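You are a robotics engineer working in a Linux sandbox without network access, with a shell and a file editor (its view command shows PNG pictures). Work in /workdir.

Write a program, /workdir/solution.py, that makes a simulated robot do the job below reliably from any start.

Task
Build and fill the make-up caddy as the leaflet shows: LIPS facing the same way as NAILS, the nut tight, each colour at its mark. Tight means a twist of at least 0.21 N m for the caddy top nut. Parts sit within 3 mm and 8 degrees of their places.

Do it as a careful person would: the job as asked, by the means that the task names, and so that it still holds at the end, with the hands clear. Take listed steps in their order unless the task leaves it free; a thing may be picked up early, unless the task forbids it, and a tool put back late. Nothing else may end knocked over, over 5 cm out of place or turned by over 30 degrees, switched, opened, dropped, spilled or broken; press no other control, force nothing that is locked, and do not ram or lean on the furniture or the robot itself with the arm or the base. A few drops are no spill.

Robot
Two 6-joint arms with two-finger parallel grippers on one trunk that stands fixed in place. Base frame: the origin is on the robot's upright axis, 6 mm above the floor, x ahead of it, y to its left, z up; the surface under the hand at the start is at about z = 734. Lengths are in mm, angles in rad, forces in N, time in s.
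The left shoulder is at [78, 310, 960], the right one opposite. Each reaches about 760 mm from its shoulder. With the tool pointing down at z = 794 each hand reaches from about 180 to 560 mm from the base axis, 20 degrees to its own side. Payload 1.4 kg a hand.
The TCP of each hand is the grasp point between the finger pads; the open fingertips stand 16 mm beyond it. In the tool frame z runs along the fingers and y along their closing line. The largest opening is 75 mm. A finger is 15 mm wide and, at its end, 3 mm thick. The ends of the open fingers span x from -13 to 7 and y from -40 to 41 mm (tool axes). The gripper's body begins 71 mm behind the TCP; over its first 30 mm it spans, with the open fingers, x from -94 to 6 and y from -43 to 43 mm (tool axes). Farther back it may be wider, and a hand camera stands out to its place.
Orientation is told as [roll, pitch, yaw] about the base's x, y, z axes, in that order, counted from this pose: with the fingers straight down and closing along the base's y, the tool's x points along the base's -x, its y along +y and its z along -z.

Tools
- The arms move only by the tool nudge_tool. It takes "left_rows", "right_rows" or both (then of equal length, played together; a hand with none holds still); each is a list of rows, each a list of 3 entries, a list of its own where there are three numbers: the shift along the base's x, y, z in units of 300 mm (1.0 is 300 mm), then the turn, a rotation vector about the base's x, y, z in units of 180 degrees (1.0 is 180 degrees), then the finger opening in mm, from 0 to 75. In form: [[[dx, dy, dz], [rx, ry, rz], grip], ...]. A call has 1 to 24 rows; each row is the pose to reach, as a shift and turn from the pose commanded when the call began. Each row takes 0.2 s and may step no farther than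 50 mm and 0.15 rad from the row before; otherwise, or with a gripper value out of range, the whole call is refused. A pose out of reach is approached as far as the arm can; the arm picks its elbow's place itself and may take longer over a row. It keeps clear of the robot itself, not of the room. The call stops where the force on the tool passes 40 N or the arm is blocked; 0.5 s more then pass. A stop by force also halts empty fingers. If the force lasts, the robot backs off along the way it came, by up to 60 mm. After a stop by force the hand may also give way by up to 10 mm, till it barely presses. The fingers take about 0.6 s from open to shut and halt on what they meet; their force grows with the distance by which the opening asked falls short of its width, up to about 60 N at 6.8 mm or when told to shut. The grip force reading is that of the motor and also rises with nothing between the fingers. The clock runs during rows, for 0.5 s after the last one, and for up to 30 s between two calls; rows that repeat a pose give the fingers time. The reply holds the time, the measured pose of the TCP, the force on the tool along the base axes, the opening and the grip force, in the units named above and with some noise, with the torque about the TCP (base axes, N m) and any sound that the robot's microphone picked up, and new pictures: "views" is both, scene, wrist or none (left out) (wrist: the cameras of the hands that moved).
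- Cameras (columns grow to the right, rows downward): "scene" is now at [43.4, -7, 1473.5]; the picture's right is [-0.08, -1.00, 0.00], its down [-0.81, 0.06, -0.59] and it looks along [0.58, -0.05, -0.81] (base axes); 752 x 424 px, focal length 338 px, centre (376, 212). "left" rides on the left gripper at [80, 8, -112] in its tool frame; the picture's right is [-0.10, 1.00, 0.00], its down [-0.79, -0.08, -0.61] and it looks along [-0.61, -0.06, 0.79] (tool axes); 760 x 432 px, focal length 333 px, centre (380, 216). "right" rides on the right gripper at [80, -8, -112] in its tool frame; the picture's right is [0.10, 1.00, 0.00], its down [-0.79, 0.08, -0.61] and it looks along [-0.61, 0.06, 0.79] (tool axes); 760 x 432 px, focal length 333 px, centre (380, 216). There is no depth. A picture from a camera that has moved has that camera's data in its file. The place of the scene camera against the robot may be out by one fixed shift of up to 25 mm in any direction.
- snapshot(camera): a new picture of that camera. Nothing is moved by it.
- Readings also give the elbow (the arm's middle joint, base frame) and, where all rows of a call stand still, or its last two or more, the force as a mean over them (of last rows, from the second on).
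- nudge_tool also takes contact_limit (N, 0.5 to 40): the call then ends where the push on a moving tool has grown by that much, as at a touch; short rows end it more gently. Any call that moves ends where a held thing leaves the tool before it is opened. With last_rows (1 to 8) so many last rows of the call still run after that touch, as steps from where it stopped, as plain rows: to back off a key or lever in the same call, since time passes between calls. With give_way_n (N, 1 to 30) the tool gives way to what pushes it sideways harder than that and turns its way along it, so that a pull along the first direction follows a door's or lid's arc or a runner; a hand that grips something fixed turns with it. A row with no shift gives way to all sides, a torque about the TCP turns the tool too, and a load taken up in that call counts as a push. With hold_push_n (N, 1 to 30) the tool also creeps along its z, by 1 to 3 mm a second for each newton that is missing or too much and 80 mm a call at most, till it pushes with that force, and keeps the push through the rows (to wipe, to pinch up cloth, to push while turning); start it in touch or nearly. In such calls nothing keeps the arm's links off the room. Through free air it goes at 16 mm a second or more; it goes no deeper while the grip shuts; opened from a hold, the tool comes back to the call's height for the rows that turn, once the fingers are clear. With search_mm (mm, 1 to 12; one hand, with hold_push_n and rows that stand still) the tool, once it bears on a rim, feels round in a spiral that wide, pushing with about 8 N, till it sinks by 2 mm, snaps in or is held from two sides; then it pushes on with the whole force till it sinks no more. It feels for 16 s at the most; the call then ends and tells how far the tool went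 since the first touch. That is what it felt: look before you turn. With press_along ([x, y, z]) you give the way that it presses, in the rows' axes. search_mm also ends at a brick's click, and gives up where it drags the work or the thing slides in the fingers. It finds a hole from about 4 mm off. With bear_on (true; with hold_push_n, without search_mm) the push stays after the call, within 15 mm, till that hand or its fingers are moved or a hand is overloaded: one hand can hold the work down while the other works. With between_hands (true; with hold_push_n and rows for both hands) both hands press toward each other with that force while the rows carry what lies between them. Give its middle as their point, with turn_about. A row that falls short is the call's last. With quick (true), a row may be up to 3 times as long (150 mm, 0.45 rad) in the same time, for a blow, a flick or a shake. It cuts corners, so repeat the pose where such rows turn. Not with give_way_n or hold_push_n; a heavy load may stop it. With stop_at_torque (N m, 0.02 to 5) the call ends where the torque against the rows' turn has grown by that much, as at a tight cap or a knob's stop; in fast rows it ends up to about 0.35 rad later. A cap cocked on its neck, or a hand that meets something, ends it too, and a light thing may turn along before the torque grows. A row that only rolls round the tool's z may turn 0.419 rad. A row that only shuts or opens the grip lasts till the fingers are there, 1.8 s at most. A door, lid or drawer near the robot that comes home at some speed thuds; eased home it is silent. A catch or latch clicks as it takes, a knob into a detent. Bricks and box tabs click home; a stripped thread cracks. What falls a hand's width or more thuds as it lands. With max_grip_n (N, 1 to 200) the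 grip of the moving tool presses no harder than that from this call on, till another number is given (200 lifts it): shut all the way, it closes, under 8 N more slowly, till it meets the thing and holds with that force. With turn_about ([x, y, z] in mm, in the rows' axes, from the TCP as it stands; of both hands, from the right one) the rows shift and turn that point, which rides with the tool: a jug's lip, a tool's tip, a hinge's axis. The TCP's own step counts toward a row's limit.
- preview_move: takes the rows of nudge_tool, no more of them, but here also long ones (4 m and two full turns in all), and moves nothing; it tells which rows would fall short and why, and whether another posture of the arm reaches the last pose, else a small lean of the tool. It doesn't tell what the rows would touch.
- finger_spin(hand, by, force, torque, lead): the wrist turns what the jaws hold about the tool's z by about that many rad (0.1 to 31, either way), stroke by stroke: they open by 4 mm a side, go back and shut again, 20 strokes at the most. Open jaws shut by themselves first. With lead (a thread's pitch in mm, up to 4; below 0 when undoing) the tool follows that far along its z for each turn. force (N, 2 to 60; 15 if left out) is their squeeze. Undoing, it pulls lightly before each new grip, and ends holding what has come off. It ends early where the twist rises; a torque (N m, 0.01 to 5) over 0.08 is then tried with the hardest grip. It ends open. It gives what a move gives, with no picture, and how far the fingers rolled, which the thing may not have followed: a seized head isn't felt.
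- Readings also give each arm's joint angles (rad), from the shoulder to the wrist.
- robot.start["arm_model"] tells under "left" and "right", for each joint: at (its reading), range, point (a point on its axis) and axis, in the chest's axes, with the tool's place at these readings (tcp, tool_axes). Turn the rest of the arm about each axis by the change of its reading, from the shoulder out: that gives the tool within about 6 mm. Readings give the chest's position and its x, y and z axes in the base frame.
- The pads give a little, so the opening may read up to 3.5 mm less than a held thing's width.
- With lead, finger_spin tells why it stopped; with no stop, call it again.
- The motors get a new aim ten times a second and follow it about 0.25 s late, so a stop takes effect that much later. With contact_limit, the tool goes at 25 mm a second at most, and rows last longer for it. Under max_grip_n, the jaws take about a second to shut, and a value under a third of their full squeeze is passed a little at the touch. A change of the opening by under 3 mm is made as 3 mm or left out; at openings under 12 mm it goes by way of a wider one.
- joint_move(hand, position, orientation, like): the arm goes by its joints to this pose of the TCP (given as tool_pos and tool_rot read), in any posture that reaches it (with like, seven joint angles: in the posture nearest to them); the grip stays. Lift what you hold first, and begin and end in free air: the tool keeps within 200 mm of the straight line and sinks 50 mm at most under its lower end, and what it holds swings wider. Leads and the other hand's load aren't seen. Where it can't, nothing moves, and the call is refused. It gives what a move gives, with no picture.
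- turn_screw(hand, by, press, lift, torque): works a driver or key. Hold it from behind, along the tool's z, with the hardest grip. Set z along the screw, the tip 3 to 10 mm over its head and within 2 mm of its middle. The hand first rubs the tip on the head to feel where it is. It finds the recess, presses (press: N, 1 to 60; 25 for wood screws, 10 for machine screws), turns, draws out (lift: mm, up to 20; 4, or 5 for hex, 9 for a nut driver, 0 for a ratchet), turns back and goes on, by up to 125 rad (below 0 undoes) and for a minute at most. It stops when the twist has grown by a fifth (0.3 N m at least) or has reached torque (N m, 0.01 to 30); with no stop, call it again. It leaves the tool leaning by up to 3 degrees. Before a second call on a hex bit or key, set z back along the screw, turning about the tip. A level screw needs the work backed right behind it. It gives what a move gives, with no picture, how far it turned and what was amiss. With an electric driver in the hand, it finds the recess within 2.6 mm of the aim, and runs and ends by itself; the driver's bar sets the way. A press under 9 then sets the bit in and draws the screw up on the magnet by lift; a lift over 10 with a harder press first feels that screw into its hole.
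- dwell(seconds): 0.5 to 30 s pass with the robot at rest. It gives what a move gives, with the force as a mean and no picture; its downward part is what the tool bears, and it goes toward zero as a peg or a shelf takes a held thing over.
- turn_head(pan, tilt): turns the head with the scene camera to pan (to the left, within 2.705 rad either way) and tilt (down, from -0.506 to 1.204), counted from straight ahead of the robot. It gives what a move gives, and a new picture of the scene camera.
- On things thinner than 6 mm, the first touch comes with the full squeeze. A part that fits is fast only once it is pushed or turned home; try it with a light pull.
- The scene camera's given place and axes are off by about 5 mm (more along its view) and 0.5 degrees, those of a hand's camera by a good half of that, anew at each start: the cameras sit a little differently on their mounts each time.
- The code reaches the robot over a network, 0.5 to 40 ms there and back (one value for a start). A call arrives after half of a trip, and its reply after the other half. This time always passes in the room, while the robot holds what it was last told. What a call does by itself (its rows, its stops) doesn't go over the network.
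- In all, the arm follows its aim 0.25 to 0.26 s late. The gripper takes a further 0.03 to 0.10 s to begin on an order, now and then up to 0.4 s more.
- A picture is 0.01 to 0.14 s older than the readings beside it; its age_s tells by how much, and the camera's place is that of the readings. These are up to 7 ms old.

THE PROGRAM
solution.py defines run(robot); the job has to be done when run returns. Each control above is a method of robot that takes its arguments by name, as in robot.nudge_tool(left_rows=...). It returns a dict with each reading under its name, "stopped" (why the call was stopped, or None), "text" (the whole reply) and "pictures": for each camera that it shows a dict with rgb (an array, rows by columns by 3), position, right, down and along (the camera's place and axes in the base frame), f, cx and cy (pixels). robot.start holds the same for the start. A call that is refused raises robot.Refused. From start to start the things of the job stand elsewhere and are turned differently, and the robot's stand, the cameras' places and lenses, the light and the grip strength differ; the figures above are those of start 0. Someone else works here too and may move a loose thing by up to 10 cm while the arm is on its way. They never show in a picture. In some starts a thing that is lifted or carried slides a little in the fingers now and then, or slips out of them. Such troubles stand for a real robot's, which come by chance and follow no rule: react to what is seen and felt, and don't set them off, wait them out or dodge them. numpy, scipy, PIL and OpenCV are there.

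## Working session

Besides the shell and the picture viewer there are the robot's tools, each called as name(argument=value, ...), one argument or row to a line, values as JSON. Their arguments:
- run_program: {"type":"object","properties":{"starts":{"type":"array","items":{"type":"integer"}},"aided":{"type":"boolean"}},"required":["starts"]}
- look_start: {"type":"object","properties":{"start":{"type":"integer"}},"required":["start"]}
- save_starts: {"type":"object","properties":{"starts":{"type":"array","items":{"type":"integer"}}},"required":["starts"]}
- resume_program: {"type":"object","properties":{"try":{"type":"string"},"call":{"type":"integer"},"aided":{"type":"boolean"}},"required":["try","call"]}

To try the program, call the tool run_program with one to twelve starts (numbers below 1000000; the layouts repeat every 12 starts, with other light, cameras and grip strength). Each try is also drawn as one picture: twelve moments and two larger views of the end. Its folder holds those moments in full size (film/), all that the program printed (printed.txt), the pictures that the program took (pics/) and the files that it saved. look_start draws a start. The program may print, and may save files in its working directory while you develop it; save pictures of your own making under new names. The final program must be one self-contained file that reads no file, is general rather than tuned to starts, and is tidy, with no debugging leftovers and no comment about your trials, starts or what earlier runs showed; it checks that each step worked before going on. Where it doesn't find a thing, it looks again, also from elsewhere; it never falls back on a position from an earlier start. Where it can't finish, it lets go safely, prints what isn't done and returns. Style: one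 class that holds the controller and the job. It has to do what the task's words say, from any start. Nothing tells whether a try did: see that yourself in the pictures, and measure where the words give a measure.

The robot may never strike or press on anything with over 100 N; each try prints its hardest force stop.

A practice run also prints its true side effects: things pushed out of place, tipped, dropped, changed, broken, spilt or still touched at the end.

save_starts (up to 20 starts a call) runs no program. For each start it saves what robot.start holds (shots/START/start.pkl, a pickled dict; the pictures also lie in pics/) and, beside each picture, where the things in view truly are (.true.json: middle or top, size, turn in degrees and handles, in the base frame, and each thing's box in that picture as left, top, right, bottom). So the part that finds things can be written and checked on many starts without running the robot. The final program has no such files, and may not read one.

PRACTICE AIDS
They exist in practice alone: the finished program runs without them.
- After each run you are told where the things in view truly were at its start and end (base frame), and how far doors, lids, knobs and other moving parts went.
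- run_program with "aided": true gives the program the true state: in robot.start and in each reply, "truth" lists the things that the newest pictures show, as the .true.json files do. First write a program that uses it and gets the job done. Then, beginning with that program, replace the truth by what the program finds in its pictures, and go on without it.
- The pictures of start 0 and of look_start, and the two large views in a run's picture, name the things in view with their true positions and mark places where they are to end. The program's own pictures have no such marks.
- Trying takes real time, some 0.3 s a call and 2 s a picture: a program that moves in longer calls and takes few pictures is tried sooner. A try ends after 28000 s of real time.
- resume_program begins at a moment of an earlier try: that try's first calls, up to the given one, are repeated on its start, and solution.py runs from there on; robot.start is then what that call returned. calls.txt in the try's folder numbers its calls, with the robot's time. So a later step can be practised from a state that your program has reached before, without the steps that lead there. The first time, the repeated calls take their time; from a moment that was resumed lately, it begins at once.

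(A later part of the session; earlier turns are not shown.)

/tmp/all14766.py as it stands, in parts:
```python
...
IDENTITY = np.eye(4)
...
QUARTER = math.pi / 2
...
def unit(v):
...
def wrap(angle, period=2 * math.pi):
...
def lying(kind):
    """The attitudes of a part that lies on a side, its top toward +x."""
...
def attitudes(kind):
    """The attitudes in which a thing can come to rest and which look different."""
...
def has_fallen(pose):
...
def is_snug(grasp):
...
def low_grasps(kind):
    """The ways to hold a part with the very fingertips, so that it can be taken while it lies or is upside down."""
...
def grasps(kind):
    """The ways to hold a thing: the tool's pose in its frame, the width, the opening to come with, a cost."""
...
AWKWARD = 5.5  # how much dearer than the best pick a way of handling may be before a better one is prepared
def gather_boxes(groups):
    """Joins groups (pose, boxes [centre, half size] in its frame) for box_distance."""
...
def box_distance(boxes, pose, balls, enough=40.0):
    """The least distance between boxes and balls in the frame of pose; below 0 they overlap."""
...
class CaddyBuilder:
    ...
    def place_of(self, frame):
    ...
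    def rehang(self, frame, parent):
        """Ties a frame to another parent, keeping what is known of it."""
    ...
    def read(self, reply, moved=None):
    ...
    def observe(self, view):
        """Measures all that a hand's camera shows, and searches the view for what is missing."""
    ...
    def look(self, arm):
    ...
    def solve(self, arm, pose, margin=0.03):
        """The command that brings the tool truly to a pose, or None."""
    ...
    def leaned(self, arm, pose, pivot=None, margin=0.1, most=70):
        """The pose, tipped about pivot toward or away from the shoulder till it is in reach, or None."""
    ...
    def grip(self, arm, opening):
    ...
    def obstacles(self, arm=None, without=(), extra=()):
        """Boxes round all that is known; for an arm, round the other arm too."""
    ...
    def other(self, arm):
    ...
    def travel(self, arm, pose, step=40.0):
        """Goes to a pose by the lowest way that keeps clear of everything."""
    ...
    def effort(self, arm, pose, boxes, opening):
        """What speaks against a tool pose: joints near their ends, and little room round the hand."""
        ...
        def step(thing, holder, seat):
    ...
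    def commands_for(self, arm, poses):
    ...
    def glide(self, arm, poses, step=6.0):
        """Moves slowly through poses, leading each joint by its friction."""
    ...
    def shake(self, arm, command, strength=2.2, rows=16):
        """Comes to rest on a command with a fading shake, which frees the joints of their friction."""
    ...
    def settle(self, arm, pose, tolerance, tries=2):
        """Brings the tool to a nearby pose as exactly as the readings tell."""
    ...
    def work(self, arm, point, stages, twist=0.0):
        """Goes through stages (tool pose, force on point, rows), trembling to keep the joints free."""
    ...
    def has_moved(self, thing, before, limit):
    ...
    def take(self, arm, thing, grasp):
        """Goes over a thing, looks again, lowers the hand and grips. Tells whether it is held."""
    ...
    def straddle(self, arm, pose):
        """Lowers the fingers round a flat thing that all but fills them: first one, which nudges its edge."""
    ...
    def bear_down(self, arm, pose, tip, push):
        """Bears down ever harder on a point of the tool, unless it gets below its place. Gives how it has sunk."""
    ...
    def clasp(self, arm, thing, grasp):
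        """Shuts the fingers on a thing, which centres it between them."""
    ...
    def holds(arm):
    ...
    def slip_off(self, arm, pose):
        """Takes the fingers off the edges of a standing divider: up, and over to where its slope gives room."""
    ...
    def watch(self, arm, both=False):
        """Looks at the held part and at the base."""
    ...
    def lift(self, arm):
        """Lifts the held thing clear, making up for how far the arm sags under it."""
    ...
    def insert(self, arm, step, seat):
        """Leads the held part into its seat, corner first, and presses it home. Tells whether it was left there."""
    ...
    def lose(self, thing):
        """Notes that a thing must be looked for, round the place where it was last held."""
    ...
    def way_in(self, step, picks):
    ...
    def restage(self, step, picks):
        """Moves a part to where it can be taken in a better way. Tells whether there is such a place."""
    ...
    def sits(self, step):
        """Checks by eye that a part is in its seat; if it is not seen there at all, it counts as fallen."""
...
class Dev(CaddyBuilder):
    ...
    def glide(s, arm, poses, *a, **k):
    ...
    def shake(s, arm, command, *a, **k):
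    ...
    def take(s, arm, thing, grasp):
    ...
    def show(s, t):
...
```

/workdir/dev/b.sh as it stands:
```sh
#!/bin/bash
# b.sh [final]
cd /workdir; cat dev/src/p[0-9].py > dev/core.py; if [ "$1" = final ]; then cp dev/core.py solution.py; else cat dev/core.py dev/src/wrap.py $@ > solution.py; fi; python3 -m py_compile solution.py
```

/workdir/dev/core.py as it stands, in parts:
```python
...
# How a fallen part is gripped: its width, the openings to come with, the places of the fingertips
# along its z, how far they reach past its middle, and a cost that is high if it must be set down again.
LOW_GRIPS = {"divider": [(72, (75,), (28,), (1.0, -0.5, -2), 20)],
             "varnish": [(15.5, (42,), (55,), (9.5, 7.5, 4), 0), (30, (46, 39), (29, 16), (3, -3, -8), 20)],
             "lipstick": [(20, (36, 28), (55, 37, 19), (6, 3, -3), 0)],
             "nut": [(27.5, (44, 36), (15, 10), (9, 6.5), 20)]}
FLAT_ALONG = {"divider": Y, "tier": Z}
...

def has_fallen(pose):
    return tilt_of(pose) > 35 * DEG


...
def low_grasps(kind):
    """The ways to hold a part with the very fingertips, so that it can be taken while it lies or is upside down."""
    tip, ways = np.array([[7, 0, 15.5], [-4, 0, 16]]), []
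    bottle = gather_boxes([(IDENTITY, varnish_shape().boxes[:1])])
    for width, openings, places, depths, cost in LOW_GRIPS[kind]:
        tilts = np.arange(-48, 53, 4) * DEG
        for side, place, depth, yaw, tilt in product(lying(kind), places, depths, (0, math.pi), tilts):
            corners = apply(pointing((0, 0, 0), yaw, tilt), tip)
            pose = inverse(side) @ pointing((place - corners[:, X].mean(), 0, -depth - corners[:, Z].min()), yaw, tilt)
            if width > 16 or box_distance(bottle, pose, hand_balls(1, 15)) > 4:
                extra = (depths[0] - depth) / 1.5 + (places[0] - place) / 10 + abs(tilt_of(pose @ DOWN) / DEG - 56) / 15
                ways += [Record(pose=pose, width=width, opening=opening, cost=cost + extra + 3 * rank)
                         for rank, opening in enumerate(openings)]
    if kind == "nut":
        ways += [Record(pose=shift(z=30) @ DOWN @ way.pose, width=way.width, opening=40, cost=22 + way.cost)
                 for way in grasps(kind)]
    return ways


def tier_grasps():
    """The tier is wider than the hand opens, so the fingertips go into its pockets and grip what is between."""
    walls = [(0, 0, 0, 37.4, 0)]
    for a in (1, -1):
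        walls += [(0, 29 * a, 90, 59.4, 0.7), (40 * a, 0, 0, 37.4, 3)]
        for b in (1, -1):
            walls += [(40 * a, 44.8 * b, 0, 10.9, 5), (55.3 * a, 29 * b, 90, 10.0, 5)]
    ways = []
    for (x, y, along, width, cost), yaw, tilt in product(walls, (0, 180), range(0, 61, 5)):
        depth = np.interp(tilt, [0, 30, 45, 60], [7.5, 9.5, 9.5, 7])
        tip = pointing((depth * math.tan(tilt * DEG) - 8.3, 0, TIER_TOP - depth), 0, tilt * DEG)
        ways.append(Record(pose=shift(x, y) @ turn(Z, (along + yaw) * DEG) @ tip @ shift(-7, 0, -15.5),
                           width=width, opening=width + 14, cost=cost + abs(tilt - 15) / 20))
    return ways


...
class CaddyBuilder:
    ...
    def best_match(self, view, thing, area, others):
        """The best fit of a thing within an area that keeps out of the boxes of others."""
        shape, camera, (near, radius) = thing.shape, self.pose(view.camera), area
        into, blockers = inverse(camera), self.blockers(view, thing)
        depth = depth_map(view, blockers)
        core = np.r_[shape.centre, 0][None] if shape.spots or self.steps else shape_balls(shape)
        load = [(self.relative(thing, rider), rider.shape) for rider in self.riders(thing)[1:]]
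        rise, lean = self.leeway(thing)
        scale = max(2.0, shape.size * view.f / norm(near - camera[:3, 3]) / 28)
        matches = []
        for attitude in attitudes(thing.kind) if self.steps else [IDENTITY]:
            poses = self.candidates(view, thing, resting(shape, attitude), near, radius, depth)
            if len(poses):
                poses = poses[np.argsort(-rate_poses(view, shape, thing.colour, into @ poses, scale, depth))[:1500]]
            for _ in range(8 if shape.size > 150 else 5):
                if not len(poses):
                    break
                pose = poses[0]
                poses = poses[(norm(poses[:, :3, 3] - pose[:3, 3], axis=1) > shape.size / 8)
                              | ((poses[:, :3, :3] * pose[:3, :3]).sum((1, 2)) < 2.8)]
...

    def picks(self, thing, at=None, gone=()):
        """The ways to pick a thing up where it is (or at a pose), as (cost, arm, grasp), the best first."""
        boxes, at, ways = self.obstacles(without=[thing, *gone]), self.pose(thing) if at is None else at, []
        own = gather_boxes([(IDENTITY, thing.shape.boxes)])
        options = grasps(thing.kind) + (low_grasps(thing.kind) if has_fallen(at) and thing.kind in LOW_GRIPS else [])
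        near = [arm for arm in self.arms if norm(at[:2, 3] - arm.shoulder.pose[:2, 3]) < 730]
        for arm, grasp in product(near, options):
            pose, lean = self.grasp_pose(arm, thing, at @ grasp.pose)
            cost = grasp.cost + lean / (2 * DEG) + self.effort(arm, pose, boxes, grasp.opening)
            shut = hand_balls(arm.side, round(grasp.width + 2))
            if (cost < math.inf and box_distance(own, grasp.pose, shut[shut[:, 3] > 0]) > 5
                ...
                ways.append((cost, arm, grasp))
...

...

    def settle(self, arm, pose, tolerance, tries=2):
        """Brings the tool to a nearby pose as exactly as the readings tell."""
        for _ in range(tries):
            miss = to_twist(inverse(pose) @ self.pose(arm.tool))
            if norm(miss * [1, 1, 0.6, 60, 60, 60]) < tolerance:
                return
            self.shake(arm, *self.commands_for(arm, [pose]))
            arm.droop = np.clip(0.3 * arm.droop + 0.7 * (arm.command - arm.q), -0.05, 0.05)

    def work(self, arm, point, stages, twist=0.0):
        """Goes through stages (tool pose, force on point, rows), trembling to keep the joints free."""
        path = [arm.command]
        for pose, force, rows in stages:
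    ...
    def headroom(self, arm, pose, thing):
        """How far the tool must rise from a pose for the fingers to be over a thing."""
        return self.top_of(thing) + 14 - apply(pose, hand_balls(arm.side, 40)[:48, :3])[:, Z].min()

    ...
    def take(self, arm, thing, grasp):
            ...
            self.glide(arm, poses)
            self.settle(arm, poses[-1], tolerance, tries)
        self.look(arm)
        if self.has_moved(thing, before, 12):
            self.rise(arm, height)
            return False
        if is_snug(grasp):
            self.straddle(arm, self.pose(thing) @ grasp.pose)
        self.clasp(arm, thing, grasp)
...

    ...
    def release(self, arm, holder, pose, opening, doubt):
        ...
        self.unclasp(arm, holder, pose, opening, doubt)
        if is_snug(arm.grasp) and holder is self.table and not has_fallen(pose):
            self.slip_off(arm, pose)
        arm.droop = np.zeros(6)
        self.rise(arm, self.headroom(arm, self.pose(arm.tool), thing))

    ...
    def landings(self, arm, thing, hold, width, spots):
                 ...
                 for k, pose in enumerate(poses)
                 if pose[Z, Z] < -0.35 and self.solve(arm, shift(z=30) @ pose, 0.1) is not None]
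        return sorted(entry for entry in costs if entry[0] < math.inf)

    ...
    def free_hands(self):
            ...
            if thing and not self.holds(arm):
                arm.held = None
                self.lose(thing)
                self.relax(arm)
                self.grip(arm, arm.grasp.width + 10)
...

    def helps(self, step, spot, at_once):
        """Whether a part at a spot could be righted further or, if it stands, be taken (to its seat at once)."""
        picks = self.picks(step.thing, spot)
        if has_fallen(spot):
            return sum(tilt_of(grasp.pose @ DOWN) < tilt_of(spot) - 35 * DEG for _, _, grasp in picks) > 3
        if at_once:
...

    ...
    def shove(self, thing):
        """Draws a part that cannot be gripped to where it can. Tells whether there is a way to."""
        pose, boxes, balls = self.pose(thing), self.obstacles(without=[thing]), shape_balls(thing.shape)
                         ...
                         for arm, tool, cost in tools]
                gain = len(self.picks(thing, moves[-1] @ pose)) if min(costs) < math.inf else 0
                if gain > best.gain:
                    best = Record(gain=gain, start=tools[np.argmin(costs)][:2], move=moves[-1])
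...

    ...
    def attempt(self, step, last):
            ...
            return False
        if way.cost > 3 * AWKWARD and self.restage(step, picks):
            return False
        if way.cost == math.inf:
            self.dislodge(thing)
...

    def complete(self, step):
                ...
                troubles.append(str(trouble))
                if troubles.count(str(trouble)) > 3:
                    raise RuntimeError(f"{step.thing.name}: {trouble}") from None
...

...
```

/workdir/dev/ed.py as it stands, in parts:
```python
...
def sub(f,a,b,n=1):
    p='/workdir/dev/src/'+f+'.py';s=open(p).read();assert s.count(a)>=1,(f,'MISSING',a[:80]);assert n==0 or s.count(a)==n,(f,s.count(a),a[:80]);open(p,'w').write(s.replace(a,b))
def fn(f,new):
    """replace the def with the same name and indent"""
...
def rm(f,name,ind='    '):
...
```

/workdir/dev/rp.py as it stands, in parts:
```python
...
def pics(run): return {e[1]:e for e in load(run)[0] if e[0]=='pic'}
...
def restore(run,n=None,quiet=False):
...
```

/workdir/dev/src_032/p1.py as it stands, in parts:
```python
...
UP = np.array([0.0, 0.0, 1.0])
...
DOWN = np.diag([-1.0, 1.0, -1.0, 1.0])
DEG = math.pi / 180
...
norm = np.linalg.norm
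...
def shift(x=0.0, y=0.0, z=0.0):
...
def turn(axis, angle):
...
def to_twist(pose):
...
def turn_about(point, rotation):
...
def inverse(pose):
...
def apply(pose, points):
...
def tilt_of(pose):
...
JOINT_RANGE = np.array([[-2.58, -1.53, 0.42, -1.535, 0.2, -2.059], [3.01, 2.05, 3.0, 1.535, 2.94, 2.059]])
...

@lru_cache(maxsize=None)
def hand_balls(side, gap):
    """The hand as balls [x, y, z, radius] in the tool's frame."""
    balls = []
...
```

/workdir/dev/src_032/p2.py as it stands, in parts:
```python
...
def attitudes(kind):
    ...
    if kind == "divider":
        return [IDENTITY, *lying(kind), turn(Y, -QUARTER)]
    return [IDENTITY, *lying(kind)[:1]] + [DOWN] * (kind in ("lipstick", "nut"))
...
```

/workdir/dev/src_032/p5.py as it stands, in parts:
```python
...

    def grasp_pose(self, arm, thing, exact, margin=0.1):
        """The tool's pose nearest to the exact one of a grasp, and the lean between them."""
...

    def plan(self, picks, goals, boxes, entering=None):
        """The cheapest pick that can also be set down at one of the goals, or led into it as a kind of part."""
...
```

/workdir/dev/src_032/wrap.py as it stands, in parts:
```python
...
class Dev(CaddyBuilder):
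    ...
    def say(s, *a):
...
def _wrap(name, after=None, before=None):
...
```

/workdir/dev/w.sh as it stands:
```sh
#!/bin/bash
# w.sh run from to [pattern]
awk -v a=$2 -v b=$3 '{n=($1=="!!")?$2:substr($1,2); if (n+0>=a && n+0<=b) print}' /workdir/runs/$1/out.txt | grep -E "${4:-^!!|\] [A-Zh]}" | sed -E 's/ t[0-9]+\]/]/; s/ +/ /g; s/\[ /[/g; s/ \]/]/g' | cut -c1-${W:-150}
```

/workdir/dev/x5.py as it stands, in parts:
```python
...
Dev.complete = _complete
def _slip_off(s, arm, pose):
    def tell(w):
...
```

```bash
cd /workdir; grep -n "^JOINT_RANGE\|^FOREARM\|^UPPER" -A1 dev/src/p1.py; python3 - <<'E'
import sys;sys.path.insert(0,'/workdir/dev')
from ed import *
rm('p6','slip_off')
sub('p6','''        if is_snug(arm.grasp) and holder is self.table and not has_fallen(pose):
            self.slip_off(arm, pose)
''','')
fn('p6','''    def straddle(self, arm, pose, boxes):
        """Lowers the fingers round a flat thing that all but fills them: first one, which nudges its edge."""
        _, side, rolled = self.best_roll(arm, pose, boxes)
        tip, outward = np.array([0, 37.5 * side, 15]), side * pose[:3, Y]
        self.work(arm, pose[:3, 3], [(shift(*4 * outward + 9 * UP) @ rolled, 0 * UP, 10)])
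        inward = shift(*-3 * outward) @ self.bear_down(arm, shift(*4 * outward) @ rolled, tip, 0 * UP)
        self.work(arm, apply(pose, tip), [(inward @ rolled, -0.6 * UP - 0.8 * outward, 12)])
        self.bear_down(arm, inward @ pose, 15 * UP, -0.5 * outward)
''')
sub('p6','self.straddle(arm, self.pose(thing) @ grasp.pose)','self.straddle(arm, self.pose(thing) @ grasp.pose, self.obstacles(without=[thing]))')
fn('p6','''    def settle(self, arm, pose, tolerance, tries=2):
        """Brings the tool to a nearby pose as exactly as the readings tell. Tells whether nothing holds it up."""
        for _ in range(tries):
            miss = to_twist(inverse(pose) @ self.pose(arm.tool))
            if norm(miss * [1, 1, 0.6, 60, 60, 60]) < tolerance:
                break
            self.shake(arm, *self.commands_for(arm, [pose]))
            if self.place_of(arm.tool)[Z] > pose[Z, 3] + 9:
                return False
            arm.droop = np.clip(0.3 * arm.droop + 0.7 * (arm.command - arm.q), -0.05, 0.05)
        return True
''')
sub('p6','''            self.settle(arm, poses[-1], tolerance, tries)
        self.look(arm)
        if self.has_moved(thing, before, 12):
''','''            free = self.settle(arm, poses[-1], tolerance, tries)
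        self.look(arm)
        if not free or self.has_moved(thing, before, 12):
            arm.droop = np.zeros(6)
''')
sub('p9','''                arm.held = None
                self.lose(thing)
''','''                arm.held, arm.droop = None, np.zeros(6)
                self.lose(thing)
''')
sub('p9','if troubles.count(str(trouble)) > 3:','if troubles.count(str(trouble)) > 5:')
# picks
sub('p5','''    def picks(self''','''    def best_roll(self, arm, pose, boxes):
        """The wide open hand, rolled about the fingertip that had better come down first, as (effort, side, pose)."""
        ways = []
        for side in (1, -1):
            tip, outward = apply(pose, np.array([0, 37.5 * side, 15])), side * pose[:3, Y]
            rolled = turn_about(tip, 0.14 * np.cross(UP, outward)) @ pose
            ways.append((self.effort(arm, shift(*4 * outward + 2 * UP) @ rolled, boxes, 75, True), side, rolled))
        return min(ways)

    def picks(self''')
fn('p5','''    def effort(self, arm, pose, boxes, opening, low=False):
        """What speaks against a tool pose: joints near their ends, and little room round the hand.

        Where the fingertips must come low anyway, the room round the rest of the hand counts by itself.
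        """
        q = None if pose is None else self.solve(arm, pose)
        if q is None or norm(pose[:2, 3] - self.other(arm).shoulder.pose[:2, 3]) < 285:
            return math.inf
        balls = hand_balls(arm.side, round(opening))
        room = np.array([box_distance(boxes, pose, part, 14) for part in (balls, balls[FINGERTIPS:])[:1 + low]])
        strain = np.maximum(0, 1 - np.minimum(q - JOINT_RANGE[0], JOINT_RANGE[1] - q) / 0.4)
        return 3 * strain @ strain + np.sum((14 - room) ** 2) / 36 if room[0] > 1.5 else math.inf
''')
sub('p6','hand_balls(arm.side, 40)[:48, :3]','hand_balls(arm.side, 40)[:FINGERTIPS, :3]')
sub('p5','''        options = grasps(thing.kind) + (low_grasps(thing.kind) if has_fallen(at) and thing.kind in LOW_GRIPS else [])
''','''        low = has_fallen(at) and thing.kind in LOW_GRIPS
        options = grasps(thing.kind) + (low_grasps(thing.kind) if low else [])
''')
sub('p5','''self.effort(arm, pose, boxes, grasp.opening)
''','''self.effort(arm, pose, boxes, grasp.opening, low)
            if is_snug(grasp) and cost < math.inf:
                cost += self.best_roll(arm, pose, boxes)[0]
''')
sub('p1','''@lru_cache(maxsize=None)
def hand_balls(side, gap):
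    """The hand as balls [x, y, z, radius] in the tool's frame."""''','''@lru_cache(maxsize=None)
def hand_balls(side, gap):
    """The hand as balls [x, y, z, radius] in the tool's frame; the first FINGERTIPS of them are the fingertips."""''')
sub('p2','''# along its z, how far they reach past its middle, and a cost that is high if it must be set down again.
LOW_GRIPS = {"divider": [(72, (75,), (28,), (1.0, -0.5, -2), 20)],
             "varnish": [(15.5, (42,), (55,), (9.5, 7.5, 4), 0), (30, (46, 39), (29, 16), (3, -3, -8), 20)],
             "lipstick": [(20, (36, 28), (55, 37, 19), (6, 3, -3), 0)],
             "nut": [(27.5, (44, 36), (15, 10), (9, 6.5), 20)]}''','''# along its z, how far they reach past its middle, the hand's best slant to that z, and a cost
# that is high if it must be gripped anew.
LOW_GRIPS = {"divider": [(72, (75,), (22, 12), (1.0, -0.5, -2), 100, 20)],
             "varnish": [(15.5, (42,), (55,), (9.5, 7.5, 4), 56, 0), (30, (46, 39), (29, 16), (3, -3, -8), 56, 20)],
             "lipstick": [(20, (36, 28), (55, 37, 19), (6, 3, -3), 56, 0)],
             "nut": [(27.5, (44, 36), (15, 10), (9, 6.5), 56, 20)]}''')
sub('p2','for width, openings, places, depths, cost in LOW_GRIPS[kind]:','for width, openings, places, depths, slant, cost in LOW_GRIPS[kind]:')
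sub('p2','''                extra = (depths[0] - depth) / 1.5 + (places[0] - place) / 10 + abs(tilt_of(pose @ DOWN) / DEG - 56) / 15
''','''                extra = (depths[0] - depth) / 1.5 + (places[0] - place) / 10
                extra += abs(tilt_of(pose @ DOWN) / DEG - slant) / 15
''')
sub('p2','''def tier_grasps():''','''def second_grasps(hold):
    """The grasps by a divider's faces that are left free by a hand which holds it by its edges."""
    balls = hand_balls(0, 75)
    hand = gather_boxes([(hold, np.c_[balls[:, :3], 4 + 0.8 * balls[:, [3, 3, 3]]])])
    return (grasp for grasp in grasps("divider")[::2] if box_distance(hand, grasp.pose, hand_balls(0, 36), 12) > 11)


def can_pass(grasp):
    return is_snug(grasp) and any(second_grasps(grasp.pose))


def tier_grasps():''')
sub('p9','''    def helps(self''','''    def meeting(self, giver, step):
        """The best pose for offering a held divider to the other hand, with that hand's grasp."""
        taker, hold, boxes = self.other(giver), inverse(step.thing.pose), self.obstacles()
        options = [(self.way_in(step, [(grasp.cost, taker, grasp)]).cost, grasp)
                   for grasp in second_grasps(giver.grasp.pose)]
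        options, best = sorted(options, key=lambda option: option[0])[:12], Record(cost=math.inf)

        def cost(arm, pose):
            across = 4 * max(0.0, arm.side * pose[Y, Z] + 0.6)
            return across + sum(self.effort(arm, pose @ shift(z=-back), boxes, 75) for back in (0, 60))

        for x, z, yaw, lean, roll in product((380, 450), (170, 230), range(0, 360, 20), *2 * [range(-60, 61, 20)]):
            pose = self.pose(self.table) @ shift(x, 0, z) @ turn(Z, yaw * DEG)
            pose = pose @ turn(X, lean * DEG) @ turn(Y, roll * DEG) @ shift(z=-45)
            offering = cost(giver, pose @ hold) if giver.side * (pose @ hold)[Y, Z] < 0 else math.inf
            for more, grasp in options if offering < best.cost else ():
                total = offering + min(more, 20) - min(options[0][0], 20) + cost(taker, pose @ grasp.pose)
                if total < best.cost:
                    best = Record(cost=total, pose=pose, grasp=grasp, fits=more < math.inf)
        return best

    def hand_over(self, giver, step):
        """Passes a divider held by its edges to the other hand. Tells whether that can now put it in."""
        thing, taker, way = step.thing, self.other(giver), self.meeting(giver, step)
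        if way.cost == math.inf or not self.travel(giver, way.pose @ inverse(thing.pose)):
            return False
        self.watch(giver, both=True)
        taker.busy = True
        self.grip(taker, 36)
        if not self.travel(taker, self.pose(thing) @ way.grasp.pose @ shift(z=-60)):
            return False
        for back in (40, 0):
            self.watch(giver, both=True)
            pose = self.pose(thing) @ way.grasp.pose @ shift(z=-back)
            self.glide(taker, [pose])
            self.settle(taker, pose, 2.0)
        self.watch(giver, both=True)
        self.clasp(taker, thing, way.grasp)
        keeper, idle = (taker, giver) if self.holds(taker) else (giver, taker)
        self.rehang(thing, keeper.tool)
        idle.held = None
        self.grip(idle, idle.grasp.width + 30)
        self.glide(idle, [self.leaned(idle, self.pose(idle.tool) @ shift(z=-55), margin=0.03)])
        return keeper is taker and way.fits

    def helps(self''')
sub('p9','''        if has_fallen(spot):
            return sum(''','''        if has_fallen(spot) and step.thing in self.dividers:
            return any(can_pass(grasp) for _, _, grasp in picks[:5])
        if has_fallen(spot):
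            return sum(''')
sub('p9','''                 if pose[Z, Z] < -0.35 and self.solve(arm, shift(z=30) @ pose, 0.1) is not None]''','''                 if pose[Z, Z] < -0.35 and self.solve(arm, shift(z=30) @ pose, 0.1) is not None
                 and (width < 65 or has_fallen(spots[k]))]''')
sub('p9','''        if way.cost > 3 * AWKWARD and self.restage(step, picks):
            return False
''','''        if way.cost > 3 * AWKWARD:
            for _, arm, grasp in picks:
                if can_pass(grasp):
                    return self.pass_in(arm, step, grasp)
            if self.restage(step, picks):
                return False
''')
sub('p9','''    def helps(self''','''    def pass_in(self, arm, step, grasp):
        """Takes a fallen divider by its edges and has the other hand put it in. Tells whether it sits."""
        if not self.take(arm, step.thing, grasp):
            return False
        self.lift(arm)
        return self.hand_over(arm, step) and self.insert(self.other(arm), step, step.seats[0]) and self.sits(step)

    def helps(self''')
E
grep -n "PAST_FINGERS =" -B6 -A3 dev/src/p1.py; grep -n "Record" dev/src/p1.py
```

```text
107:JOINT_RANGE = np.array([[-2.58, -1.53, 0.42, -1.535, 0.2, -2.059], [3.01, 2.05, 3.0, 1.535, 2.94, 2.059]])
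108-JOINT_STIFFNESS = np.array([80.0, 80.0, 80.0, 12.0, 10.0, 10.0])  # N m / rad
--
119:UPPER_ARM, FOREARM, FOREARM_BEND = 264.0, math.hypot(60, 245), math.atan2(60, 245)
120-
112-JOINT_WOBBLE = np.array([3.0, 2.0, 3.0, 3.0, 4.0, 4.0]) / 1000
113-JOINT_FLEX = np.array([0.0, 0.7, 0.0, 7.0, 15.0, 5.0]) / 1000  # rad / N m, not in the readings
114-JOINT_ERROR = np.array([20.0, 10.0, 14.0, 55.0, 30.0, 35.0]) / 1000
115-LINK_MASS = np.array([0.0, 1.5, 1.0, 0.47, 0.4, 0.7])
116-RAISED = np.array([-0.35, 1.45, 1.0, QUARTER, 0.0])  # the joints after the first, with the hand held high
117-FOLDED = np.array([-0.3, 1.75])  # the shoulder and the elbow of an arm that waits
118:PAST_FINGERS = np.array([0.0, -0.28, 0.96])  # the middle of a hand camera's free view
119-UPPER_ARM, FOREARM, FOREARM_BEND = 264.0, math.hypot(60, 245), math.atan2(60, 245)
120-
121-
12:from types import SimpleNamespace as Record
```

```bash
cd /workdir; python3 - <<'E'
import sys,re;sys.path.insert(0,'/workdir/dev')
from ed import *
old=open('/workdir/dev/src_032/p5.py').read()
fn('p5',old[old.index('    def effort('):old.index('    def grasp_pose(')])
fn('p5',old[old.index('    def picks('):old.index('    def plan(')])
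sub('p5','''self.effort(arm, pose, boxes, grasp.opening)
''','''self.effort(arm, pose, boxes, grasp.opening)
            if is_snug(grasp) and cost < math.inf:
                cost += self.best_roll(arm, pose, boxes)[0]
''')
fn('p5','''    def best_roll(self, arm, pose, boxes):
        """The wide open hand, rolled about the fingertip that had better come down first, as (cost, side, pose)."""
        ways, body = [], hand_balls(arm.side, 75)[FINGERTIPS:]
        for side in (1, -1):
            tip, outward = apply(pose, np.array([0, 37.5 * side, 15])), side * pose[:3, Y]
            rolled = turn_about(tip, 0.14 * np.cross(UP, outward)) @ pose
            wide = shift(*4 * outward + 2 * UP) @ rolled
            room = min(box_distance(boxes, each, body, 14) for each in (wide, pose))
            ways.append((self.effort(arm, wide, boxes, 75) + (14 - room) ** 2 / 20, side, rolled))
        return min(ways)
''')
sub('p1','''PAST_FINGERS =''','''FINGERTIPS = 48  # so many of the hand's balls stand for its fingertips
PAST_FINGERS =''')
sub('p1','''in the tool's frame; the first FINGERTIPS of them are the fingertips."""''','''in the tool's frame, from the fingertips back."""''')
s=open('/workdir/dev/x5.py').read(); s=s[:s.index('def _slip_off')]
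open('/workdir/dev/x5.py','w').write(s)
open('/workdir/dev/src/wrap.py','a').write('''_wrap('meeting', lambda s, r, arm, st: s.say('MEETING', round(r.cost, 1), hasattr(r, 'pose') and (r.pose[:3, 3], r.pose[:3, 2], r.grasp.pose[:3, 3], r.fits)))
_wrap('hand_over', lambda s, r, arm, st: s.say('HANDED', r, [a.gap for a in s.arms], [a.q for a in s.arms]))
''')
E
cat > dev/t36.py <<'E'
import sys,time;sys.path.insert(0,'/workdir/dev')
from rp import *
d,v=restore('033_start104',110,True)
G=low_grasps('divider'); t0=time.time()
ok=[can_pass(g) for g in G]; print(len(G),sum(ok),time.time()-t0)
for cam in (1,-1):
    for pl in (22,12):
        print(cam,pl,sorted({round(tilt_of(g.pose@DOWN)/DEG) for g,o in zip(G,ok) if o and np.sign(g.pose[2,0])==cam and abs(apply(g.pose,np.array([1.5,0,15.7]))[2]-pl)<2}))
rnd=np.random.default_rng(0)
for k in rnd.choice(np.nonzero(ok)[0],16):
    g=G[k]; arm=d.arms[rnd.integers(2)]; st=d.steps[rnd.integers(4)]; t=st.thing
    keep=t.parent,t.pose
    arm.held,arm.grasp=t,g; t.parent,t.pose=arm.tool,inverse(g.pose); t0=time.time()
    m=d.meeting(arm,st); o=d.other(arm)
    print(arm.name,round(tilt_of(g.pose@DOWN)/DEG),np.sign(g.pose[2,0]),f'{m.cost:.1f} {time.time()-t0:.1f}s',m.cost<99 and (m.fits,m.pose[:3,3],m.pose[:3,2],d.solve(arm,m.pose@g.pose),d.solve(o,m.pose@m.grasp.pose)))
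    arm.held=None; t.parent,t.pose=keep
E
python3 dev/t36.py | sed 's/array//g; s/  */ /g'
```

```text
624 414 8.273743867874146
1 22 [62, 66, 70, 74, 78, 82, 86, 90, 94, 98, 102, 106, 110, 114, 118, 122, 126, 130, 134, 138]
1 12 [66, 70, 74, 78, 82, 86, 90, 94, 98, 102, 106, 110, 114, 118, 122, 126, 130, 134, 138]
-1 22 [86, 90, 94, 98, 102, 106, 110, 114, 118, 122, 126, 130, 134, 138, 142]
-1 12 [82, 86, 90, 94, 98, 102, 106, 110, 114, 118, 122, 126, 130, 134, 138, 142]
right 114 -1.0 0.0 0.3s (np.True_, ([380. , -39. , 881.9]), ([0. , 0.9, 0.5]), ([ 0.4, 0.3, 2. , 0.3, 0.7, -0.9]), ([ 0.4, 0.2, 2.3, -0.3, 0.9, 0.9]))
right 110 1.0 0.0 0.3s (np.True_, ([395.4, -36.6, 943.3]), ([-0.3, 0.8, 0.5]), ([0.3, 0.4, 1.7, 0.8, 0.7, 1.5]), ([ 0.5, -0. , 2.4, -0.3, 1.1, 1. ]))
left 102 -1.0 5.2 0.5s (np.True_, ([407. , 29.1, 883.3]), ([-0.6, -0.6, 0.5]), ([ 0.5, 0.6, 1.4, 1.2, 0.8, -1.8]), ([ 0.8, 0.1, 2.6, -0.7, 1.6, -1.8]))
right 114 -1.0 0.0 0.3s (np.True_, ([383. , -41.5, 887.2]), ([-0.1, 0.9, 0.4]), ([ 0.6, 0.1, 2.3, 0. , 1.1, -0.9]), ([ 0.4, 0.4, 2.4, -0.8, 0.8, 0.8]))
left 106 1.0 0.0 0.3s (np.True_, ([467. , 37.9, 887.2]), ([-0.4, -0.8, 0.4]), ([0.3, 0.6, 1.6, 0.6, 0.9, 1.5]), ([ 0.4, 0.4, 2.4, -0.8, 1. , 0.9]))
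right 134 1.0 0.6 0.2s (np.True_, ([467.3, -40. , 953.2]), ([-0.4, 0.9, 0.3]), ([0.2, 0.6, 1.6, 0.6, 0.5, 1.4]), ([ 0.4, 0.3, 2.4, -1. , 1.1, 1. ]))
right 74 1.0 1.9 0.5s (np.True_, ([414.8, -10.9, 878. ]), ([-0.8, 0.2, 0.6]), ([0.4, 0.6, 1.7, 0.7, 0.9, 1.1]), ([ 0.9, 0.1, 2.3, 0.1, 1.7, -1.9]))
right 110 -1.0 0.0 0.4s (np.True_, ([383. , -41.5, 887.2]), ([-0.1, 0.9, 0.4]), ([ 0.6, 0.1, 2.2, 0.1, 1.2, -0.9]), ([ 0.4, 0.4, 2.4, -0.8, 0.8, 0.8]))
left 98 -1.0 0.0 0.4s (np.True_, ([380. , 28.9, 869.9]), ([ 0. , -0.6, 0.8]), ([ 0.4, 0.3, 2. , 0.2, 0.7, -0.9]), ([0.5, 0.3, 1.9, 0.4, 1.1, 0.7]))
left 98 1.0 0.0 0.2s (False, ([395.4, 36.6, 883.3]), ([-0.3, -0.8, 0.5]), ([0.3, 0.5, 1.8, 0.7, 0.9, 1.6]), ([ 0.4, 0.2, 2.3, -0.3, 0.9, 0.9]))
left 90 1.0 0.8 0.4s (np.True_, ([469.6, 30.7, 938. ]), ([-0.4, -0.7, 0.6]), ([0.3, 0.4, 1.8, 0.3, 0.9, 1.7]), ([ 0.6, 0.1, 2.3, -0.6, 1.6, 0.7]))
left 70 1.0 1.5 0.5s (np.True_, ([414.8, 10.9, 878. ]), ([-0.8, -0.2, 0.6]), ([0.4, 0.6, 1.6, 0.7, 1. , 1.1]), ([ 1. , 0.1, 2.3, -0.1, 1.9, -1.8]))
left 90 -1.0 3.4 0.7s (np.True_, ([407. , 29.1, 883.3]), ([-0.6, -0.6, 0.5]), ([ 0.6, 0.5, 1.4, 1.1, 1. , -1.7]), ([ 0.7, 0.1, 2.6, -0.6, 1.3, -1.9]))
left 126 -1.0 16.4 0.4s (np.True_, ([393.3, 36.6, 881.9]), ([-0.3, -0.8, 0.5]), ([ 0.4, 0.6, 1.6, 1. , 0.4, -1.6]), ([ 0.7, 0.1, 2.5, -0.5, 1.1, -1.9]))
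left 114 1.0 0.0 0.2s (False, ([395.4, 36.6, 883.3]), ([-0.3, -0.8, 0.5]), ([0.3, 0.6, 1.8, 0.7, 0.6, 1.5]), ([ 0.4, 0.2, 2.3, -0.3, 0.9, 0.9]))
right 94 1.0 0.1 0.4s (np.True_, ([469.6, -30.7, 938. ]), ([-0.4, 0.7, 0.6]), ([0.3, 0.4, 1.9, 0.2, 0.8, 1.7]), ([ 0.5, 0.1, 2.2, -0.3, 1.4, 0.7]))
```

```bash
cd /workdir; dev/b.sh dev/x5.py; python3 dev/lint.py; cat > /tmp/a.py <<'E'
import sys;sys.path.insert(0,'/workdir/dev')
from rp import *
P=pics('033_start98')
for n in P:
    if 548<n<680:
        t=[t for t in P[n][4]['dividers']][2]
        print(n,P[n][2][0],[(t['centre'],t['tilt']) for t in P[n][5] if 'divider' in t['name'] and t['tilt']>30 and t['centre'][1]<50],t.area[0][:2].round(),t.area[1],len(t.duds),end='; ')
E
python3 /tmp/a.py | sed 's/\.0//g'; echo; W=100 dev/w.sh 033_start98 548 680 'hunt|DIS|DRAG|LOST' | tr '\n' ';'; python3 dev/ov.py 033_start98 3 0.65 556 567 577 583 603 617
```

```text
undefined {'trouble'}
unused {'__init__', '_'}
self? set()
long []
557 r [([411, -159, 757], 130)] [360. -31.] 220 0; 559 r [([411, -159, 757], 130)] [360. -31.] 220 0; 561 r [([411, -159, 757], 130)] [360. -31.] 220 0; 563 r [([411, -159, 757], 130)] [360. -31.] 245 0; 565 r [([411, -159, 757], 130)] [360. -31.] 270 0; 567 r [([411, -159, 757], 130)] [360. -31.] 295 0; 569 r [([411, -159, 757], 130)] [360. -31.] 320 0; 571 r [([411, -159, 757], 130)] [360. -31.] 330 0; 573 r [([411, -159, 757], 130)] [360. -31.] 330 0; 575 r [([411, -159, 757], 130)] [360. -31.] 330 1; 577 r [([411, -159, 757], 130)] [360. -31.] 330 1; 579 r [([411, -159, 757], 130)] [360. -31.] 330 1; 581 r [([411, -159, 757], 130)] [360. -31.] 330 1; 583 r [([411, -159, 757], 130)] [360. -31.] 330 1; 587 l [([411, -159, 757], 130)] [360. -31.] 330 1; 591 r [([411, -159, 757], 130)] [360. -31.] 330 1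; 593 r [([411, -159, 757], 130)] [360. -31.] 330 1; 595 r [([411, -159, 757], 130)] [360. -31.] 330 1; 597 r [([411, -159, 757], 130)] [360. -31.] 330 1; 599 r [([411, -159, 757], 130)] [360. -31.] 330 1; 601 r [([411, -159, 757], 130)] [360. -31.] 330 1; 603 r [([411, -159, 757], 130)] [360. -31.] 330 1; 605 r [([411, -159, 757], 130)] [360. -31.] 330 2; 607 r [([411, -159, 757], 130)] [360. -31.] 330 2; 609 r [([411, -159, 757], 130)] [360. -31.] 330 2; 611 r [([411, -159, 757], 130)] [360. -31.] 330 2; 613 r [([411, -159, 757], 130)] [360. -31.] 330 2; 615 r [([411, -159, 757], 130)] [360. -31.] 330 2; 617 r [([411, -159, 757], 130)] [360. -31.] 330 2; 626 r [([411, -159, 757], 130)] [360. -31.] 330 5; 628 r [([411, -159, 757], 130)] [360. -31.] 330 5; 630 r [([411, -159, 757], 130)] [360. -31.] 330 5; 632 r [([411, -159, 757], 130)] [360. -31.] 330 5; 634 r [([411, -159, 757], 130)] [360. -31.] 330 5; 636 r [([411, -159, 757], 130)] [360. -31.] 330 5; 638 r [([411, -159, 757], 130)] [360. -31.] 330 5; 640 r [([411, -159, 757], 130)] [360. -31.] 330 5; 642 r [([411, -159, 757], 130)] [360. -31.] 330 5; 644 r [([411, -159, 757], 130)] [360. -31.] 330 5; 646 r [([411, -159, 757], 130)] [360. -31.] 330 5; 648 r [([411, -159, 757], 130)] [360. -31.] 330 5; 652 l [([411, -159, 757], 130)] [360. -31.] 330 5; 654 l [([411, -159, 757], 130)] [360. -31.] 330 5; 656 l [([411, -159, 757], 130)] [360. -31.] 330 5; 658 l [([411, -159, 757], 130)] [360. -31.] 330 5; 660 l [([411, -159, 757], 130)] [360. -31.] 330 5; 662 l [([411, -159, 757], 130)] [360. -31.] 330 5; 664 l [([411, -159, 757], 130)] [360. -31.] 330 5; 666 l [([411, -159, 757], 130)] [360. -31.] 330 5; 668 l [([411, -159, 757], 130)] [360. -31.] 330 5; 670 l [([411, -159, 757], 130)] [360. -31.] 330 5; 672 l [([411,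 -159, 757], 130)] [360. -31.] 330 5; 674 l [([411, -159, 757], 130)] [360. -31.] 330 5; 676 l [([411, -159, 757], 130)] [360. -31.] 330 5; 
[550] LOST divider [360.4 -30.5 792.8] yaw -68.5 tilt 4.2;[557] hunt divider False 0.46 ;[559] hunt divider False 0.6 ;[559] hunt divider False 0.6 ;[561] hunt divider False 0.42 ;[563] hunt divider False 0.53 ;[563] hunt divider False 0.53 ;[565] hunt divider False 0.47 ;[567] hunt divider False 0.72 ;[567] hunt divider True 0.72 [418.6 -58.6 755.2] yaw 21.8 tilt 90.7;[573] hunt divider False 0.34 ;[575] hunt divider False 0.45 ;[577] hunt divider False 0.72 ;[577] hunt divider True 0.62 [413.7 -61.7 754.5] yaw 20.1 tilt 93.0;[603] hunt divider False 0.73 ;[603] hunt divider True 0.73 [439. -183.5 764.5] yaw -28.0 tilt 87.3;[617] DISLODGE divider [433.1 -198.9 782.1] yaw 136.1 tilt 100.4;[617] DRAG divider [433.1 -198.9 782.1] yaw 136.1 tilt 100.4 [-40. -69.3] 30;[623] LOST divider [433.1 -198.9 782.1] yaw 136.1 tilt 100.4;[626] hunt divider False 0.56 ;[626] hunt divider False 0.56 ;[628] hunt divider False 0.58 ;[628] hunt divider False 0.58 ;[630] hunt divider False 0.42 ;[632] hunt divider False 0.58 ;[632] hunt divider False 0.58 ;[634] hunt divider False 0.43 ;[636] hunt divider False 0.41 ;[638] hunt divider False 0.51 ;[640] hunt divider False 0.41 ;[642] hunt divider False 0.53 ;[642] hunt divider False 0.53 ;[644] hunt divider False 0.42 ;[646] hunt divider False 0.52 ;[646] hunt divider False 0.52 ;[648] hunt divider False 0.67 ;[648] hunt divider False 0.67 ;[652] hunt divider False 0.48 ;[654] hunt divider False 0.59 ;[654] hunt divider False 0.59 ;[656] hunt divider False 0.54 ;[656] hunt divider False 0.54 ;[658] hunt divider False 0.6 ;[658] hunt divider False 0.6 ;[660] hunt divider False 0.51 ;[662] hunt divider False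 0.36 ;[664] hunt divider False 0.59 ;[664] hunt divider False 0.59 ;[666] hunt divider False 0.45 ;[668] hunt divider False 0.61 ;[668] hunt divider False 0.61 ;[670] hunt divider False 0.49 ;[672] hunt divider False 0.6 ;[672] hunt divider False 0.6 ;[674] hunt divider False 0.44 ;[676] hunt divider False 0.49 ;[680] hunt divider False 0.54 ;[680] hunt divider False 0.54 ;Traceback (most recent call last):
  File "/workdir/dev/ov.py", line 12, in <module>
    n,*crop=a.split(':');n=int(n);im=cv2.imread(picfile(run,n));k=2;im=cv2.resize(im,None,fx=k,fy=k,interpolation=cv2.INTER_CUBIC)
                                                ~~~~~~~^^^^^^^
  File "/workdir/dev/mont.py", line 19, in picfile
    return fs[len(fs)-len(calls)+calls.index(n)][1]
                                 ~~~~~~~~~~~^^^
ValueError: 556 is not in list
```

```bash
cd /workdir; python3 - <<'E'
import sys,re;sys.path.insert(0,'/workdir/dev')
from ed import *
sub('p2','''def has_fallen(pose):''','''def leanings(kind):
    """The attitudes of a long part that has fallen across an edge."""
    count = {"divider": 2, "varnish": 1, "lipstick": 1}.get(kind, 0)
    return [turn(axis, angle * DEG) @ way for way, axis, angle in product(lying(kind)[:count], (Y, X)[:count], (32, -32))]


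def has_fallen(pose):''')
sub('p2','''    return [turn(axis, angle * DEG) @ way for way, axis, angle in product(lying(kind)[:count], (Y, X)[:count], (32, -32))]''','''    return [turn(axis, angle * DEG) @ way
            for way, axis, angle in product(lying(kind)[:count], (Y, X)[:count], (32, -32))]''')
sub('p4','''        matches = []
        for attitude in attitudes(thing.kind) if self.steps else [IDENTITY]:
''','''        matches, thorough = [], radius > 260
        for attitude in attitudes(thing.kind) + leanings(thing.kind) * thorough if self.steps else [IDENTITY]:
''')
E
cat > /tmp/a.py <<'E'
import sys,time;sys.path.insert(0,'/workdir/dev')
from rp import *
for n in (565,567,573,575,577,603,626,628,632,648,654,658):
    d,v=restore('033_start98',n,True); t=d.dividers[2]; t.found=t.known=False; t.duds=[]; t0=time.time(); d.observe(v)
    print(n,t.found,t.fit and round(t.fit.quality,2),d.show(t),apply(d.pose(t),np.array([0,0,42.5])),round(time.time()-t0,1))
E
python3 /tmp/a.py; dev/b.sh dev/x5.py; python3 dev/lint.py
```

```text
565 True 0.72 [ 441.3 -181.9  776.1] yaw -151.4 tilt 108.2 [ 414.4 -151.8  762.9] 16.5
567 True 0.72 [418.6 -58.6 755.2] yaw 21.8 tilt 90.7 [402.8 -19.2 754.6] 16.2
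573 False 0.53 [420.5 -57.9 755. ] yaw 21.8 tilt 89.6 [404.8 -18.5 755.2] 14.3
575 False 0.52 [420.5 -57.9 754.9] yaw 21.8 tilt 89.6 [404.7 -18.5 755.2] 15.2
577 True 0.79 [ 433.7 -124.2  739. ] yaw 156.7 tilt 62.1 [ 423.9 -160.5  758.9] 9.3
603 True 0.72 [ 439.1 -183.6  764.5] yaw -25.4 tilt 87.5 [ 417.5 -147.1  766.4] 14.8
626 True 0.8 [518.9  50.7 785.5] yaw -48.4 tilt 118.5 [543.1  79.1 765.2] 18.8
628 True 0.69 [576.8 101.  737.3] yaw 132.4 tilt 60.0 [552.9  73.1 758.6] 17.5
632 False 0.58 [ 433.1 -198.9  782.1] yaw 136.1 tilt 100.4 [ 416.6 -160.5  774.4] 16.9
648 True 0.77 [299.5  81.1 761.7] yaw 12.1 tilt 51.8 [303.4  48.  788. ] 17.2
654 False 0.59 [ 433.1 -198.9  782. ] yaw 136.1 tilt 100.4 [ 416.6 -160.5  774.4] 15.6
658 False 0.62 [ 433.1 -198.9  782. ] yaw 136.1 tilt 100.4 [ 416.6 -160.5  774.4] 16.0
undefined {'trouble'}
unused {'_', '__init__'}
self? set()
long []
```

```bash
cd /workdir; python3 dev/ov.py 033_start98 2 0.85 565 577 626 648
```

```text
(no output)
```

View /workdir/v/a.png

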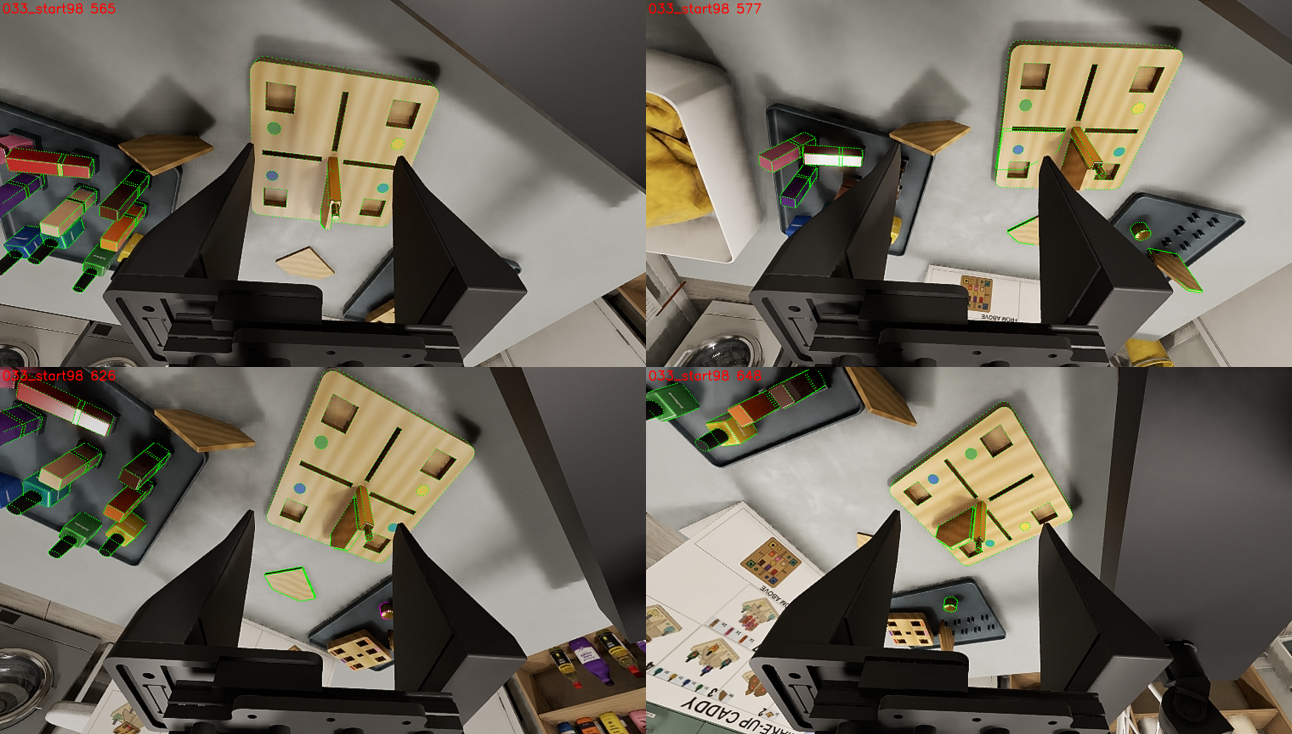

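```bash
cd /workdir; python3 - <<'E'
import sys,re;sys.path.insert(0,'/workdir/dev')
from ed import *
rm('p2','leanings','')
sub('p4','''        matches, thorough = [], radius > 260
        for attitude in attitudes(thing.kind) + leanings(thing.kind) * thorough if self.steps else [IDENTITY]:
''','''        matches = []
        for attitude in attitudes(thing.kind) if self.steps else [IDENTITY]:
''')
sub('p2','return [IDENTITY, *lying(kind), turn(Y, -QUARTER)]','return [IDENTITY, *lying(kind), turn(Y, -QUARTER), turn(Y, 130.6 * DEG)]')
sub('p9','''"""Draws a part that cannot be gripped to where it can. Tells whether there is a way to."""''','''"""Draws a part that cannot be gripped to where it can, or topples it. Tells whether there is a way to."""''')
sub('p9','''                gain = len(self.picks(thing, moves[-1] @ pose)) if min(costs) < math.inf else 0
''','''                toppling = abs(unit(way) @ pose[:3, Y]) > 0.85 and thing in self.dividers and has_fallen(pose)
                gain = len(self.picks(thing, moves[-1] @ pose)) + toppling if min(costs) < math.inf else 0
''')
E
python3 /tmp/a.py; dev/b.sh dev/x5.py; python3 dev/lint.py; grep -n -B3 "^def has_fallen" dev/src/p2.py
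```

```text
565 True 0.96 [ 409.9 -132.8  781.8] yaw 118.7 tilt 130.2 [ 425.3 -161.4  754.4] 3.6
567 True 0.72 [418.6 -58.6 755.2] yaw 21.8 tilt 90.7 [402.8 -19.2 754.6] 6.4
573 False 0.53 [420.5 -57.9 755. ] yaw 21.8 tilt 89.6 [404.8 -18.5 755.2] 5.4
575 False 0.45 [420.5 -57.9 754.9] yaw 21.8 tilt 89.6 [404.7 -18.5 755.2] 3.1
577 True 0.99 [ 409.4 -133.   782.7] yaw 118.5 tilt 130.4 [ 424.9 -161.5  755.2] 3.5
603 True 0.96 [ 410.7 -133.7  781.6] yaw 118.8 tilt 129.6 [ 426.2 -162.5  754.5] 2.9
626 True 0.98 [ 409.9 -132.9  781.7] yaw 118.9 tilt 130.2 [ 425.4 -161.4  754.3] 4.1
628 False 0.58 [ 433.1 -198.9  782.1] yaw 136.1 tilt 100.4 [ 416.6 -160.5  774.4] 7.3
632 False 0.58 [ 433.1 -198.9  782.1] yaw 136.1 tilt 100.4 [ 416.6 -160.5  774.4] 7.2
648 False 0.67 [ 433.1 -198.9  782.1] yaw 136.1 tilt 100.4 [ 416.6 -160.5  774.4] 7.5
654 False 0.59 [ 433.1 -198.9  782. ] yaw 136.1 tilt 100.4 [ 416.6 -160.5  774.4] 6.3
658 True 0.97 [ 407.3 -130.8  785.6] yaw 118.2 tilt 129.5 [ 423.1 -159.6  758.6] 3.2
undefined {'trouble'}
unused {'__init__', '_'}
self? set()
long []
216-    return [IDENTITY, *lying(kind)[:1]] + [DOWN] * (kind in ("lipstick", "nut"))
217-
218-
219:def has_fallen(pose):
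```

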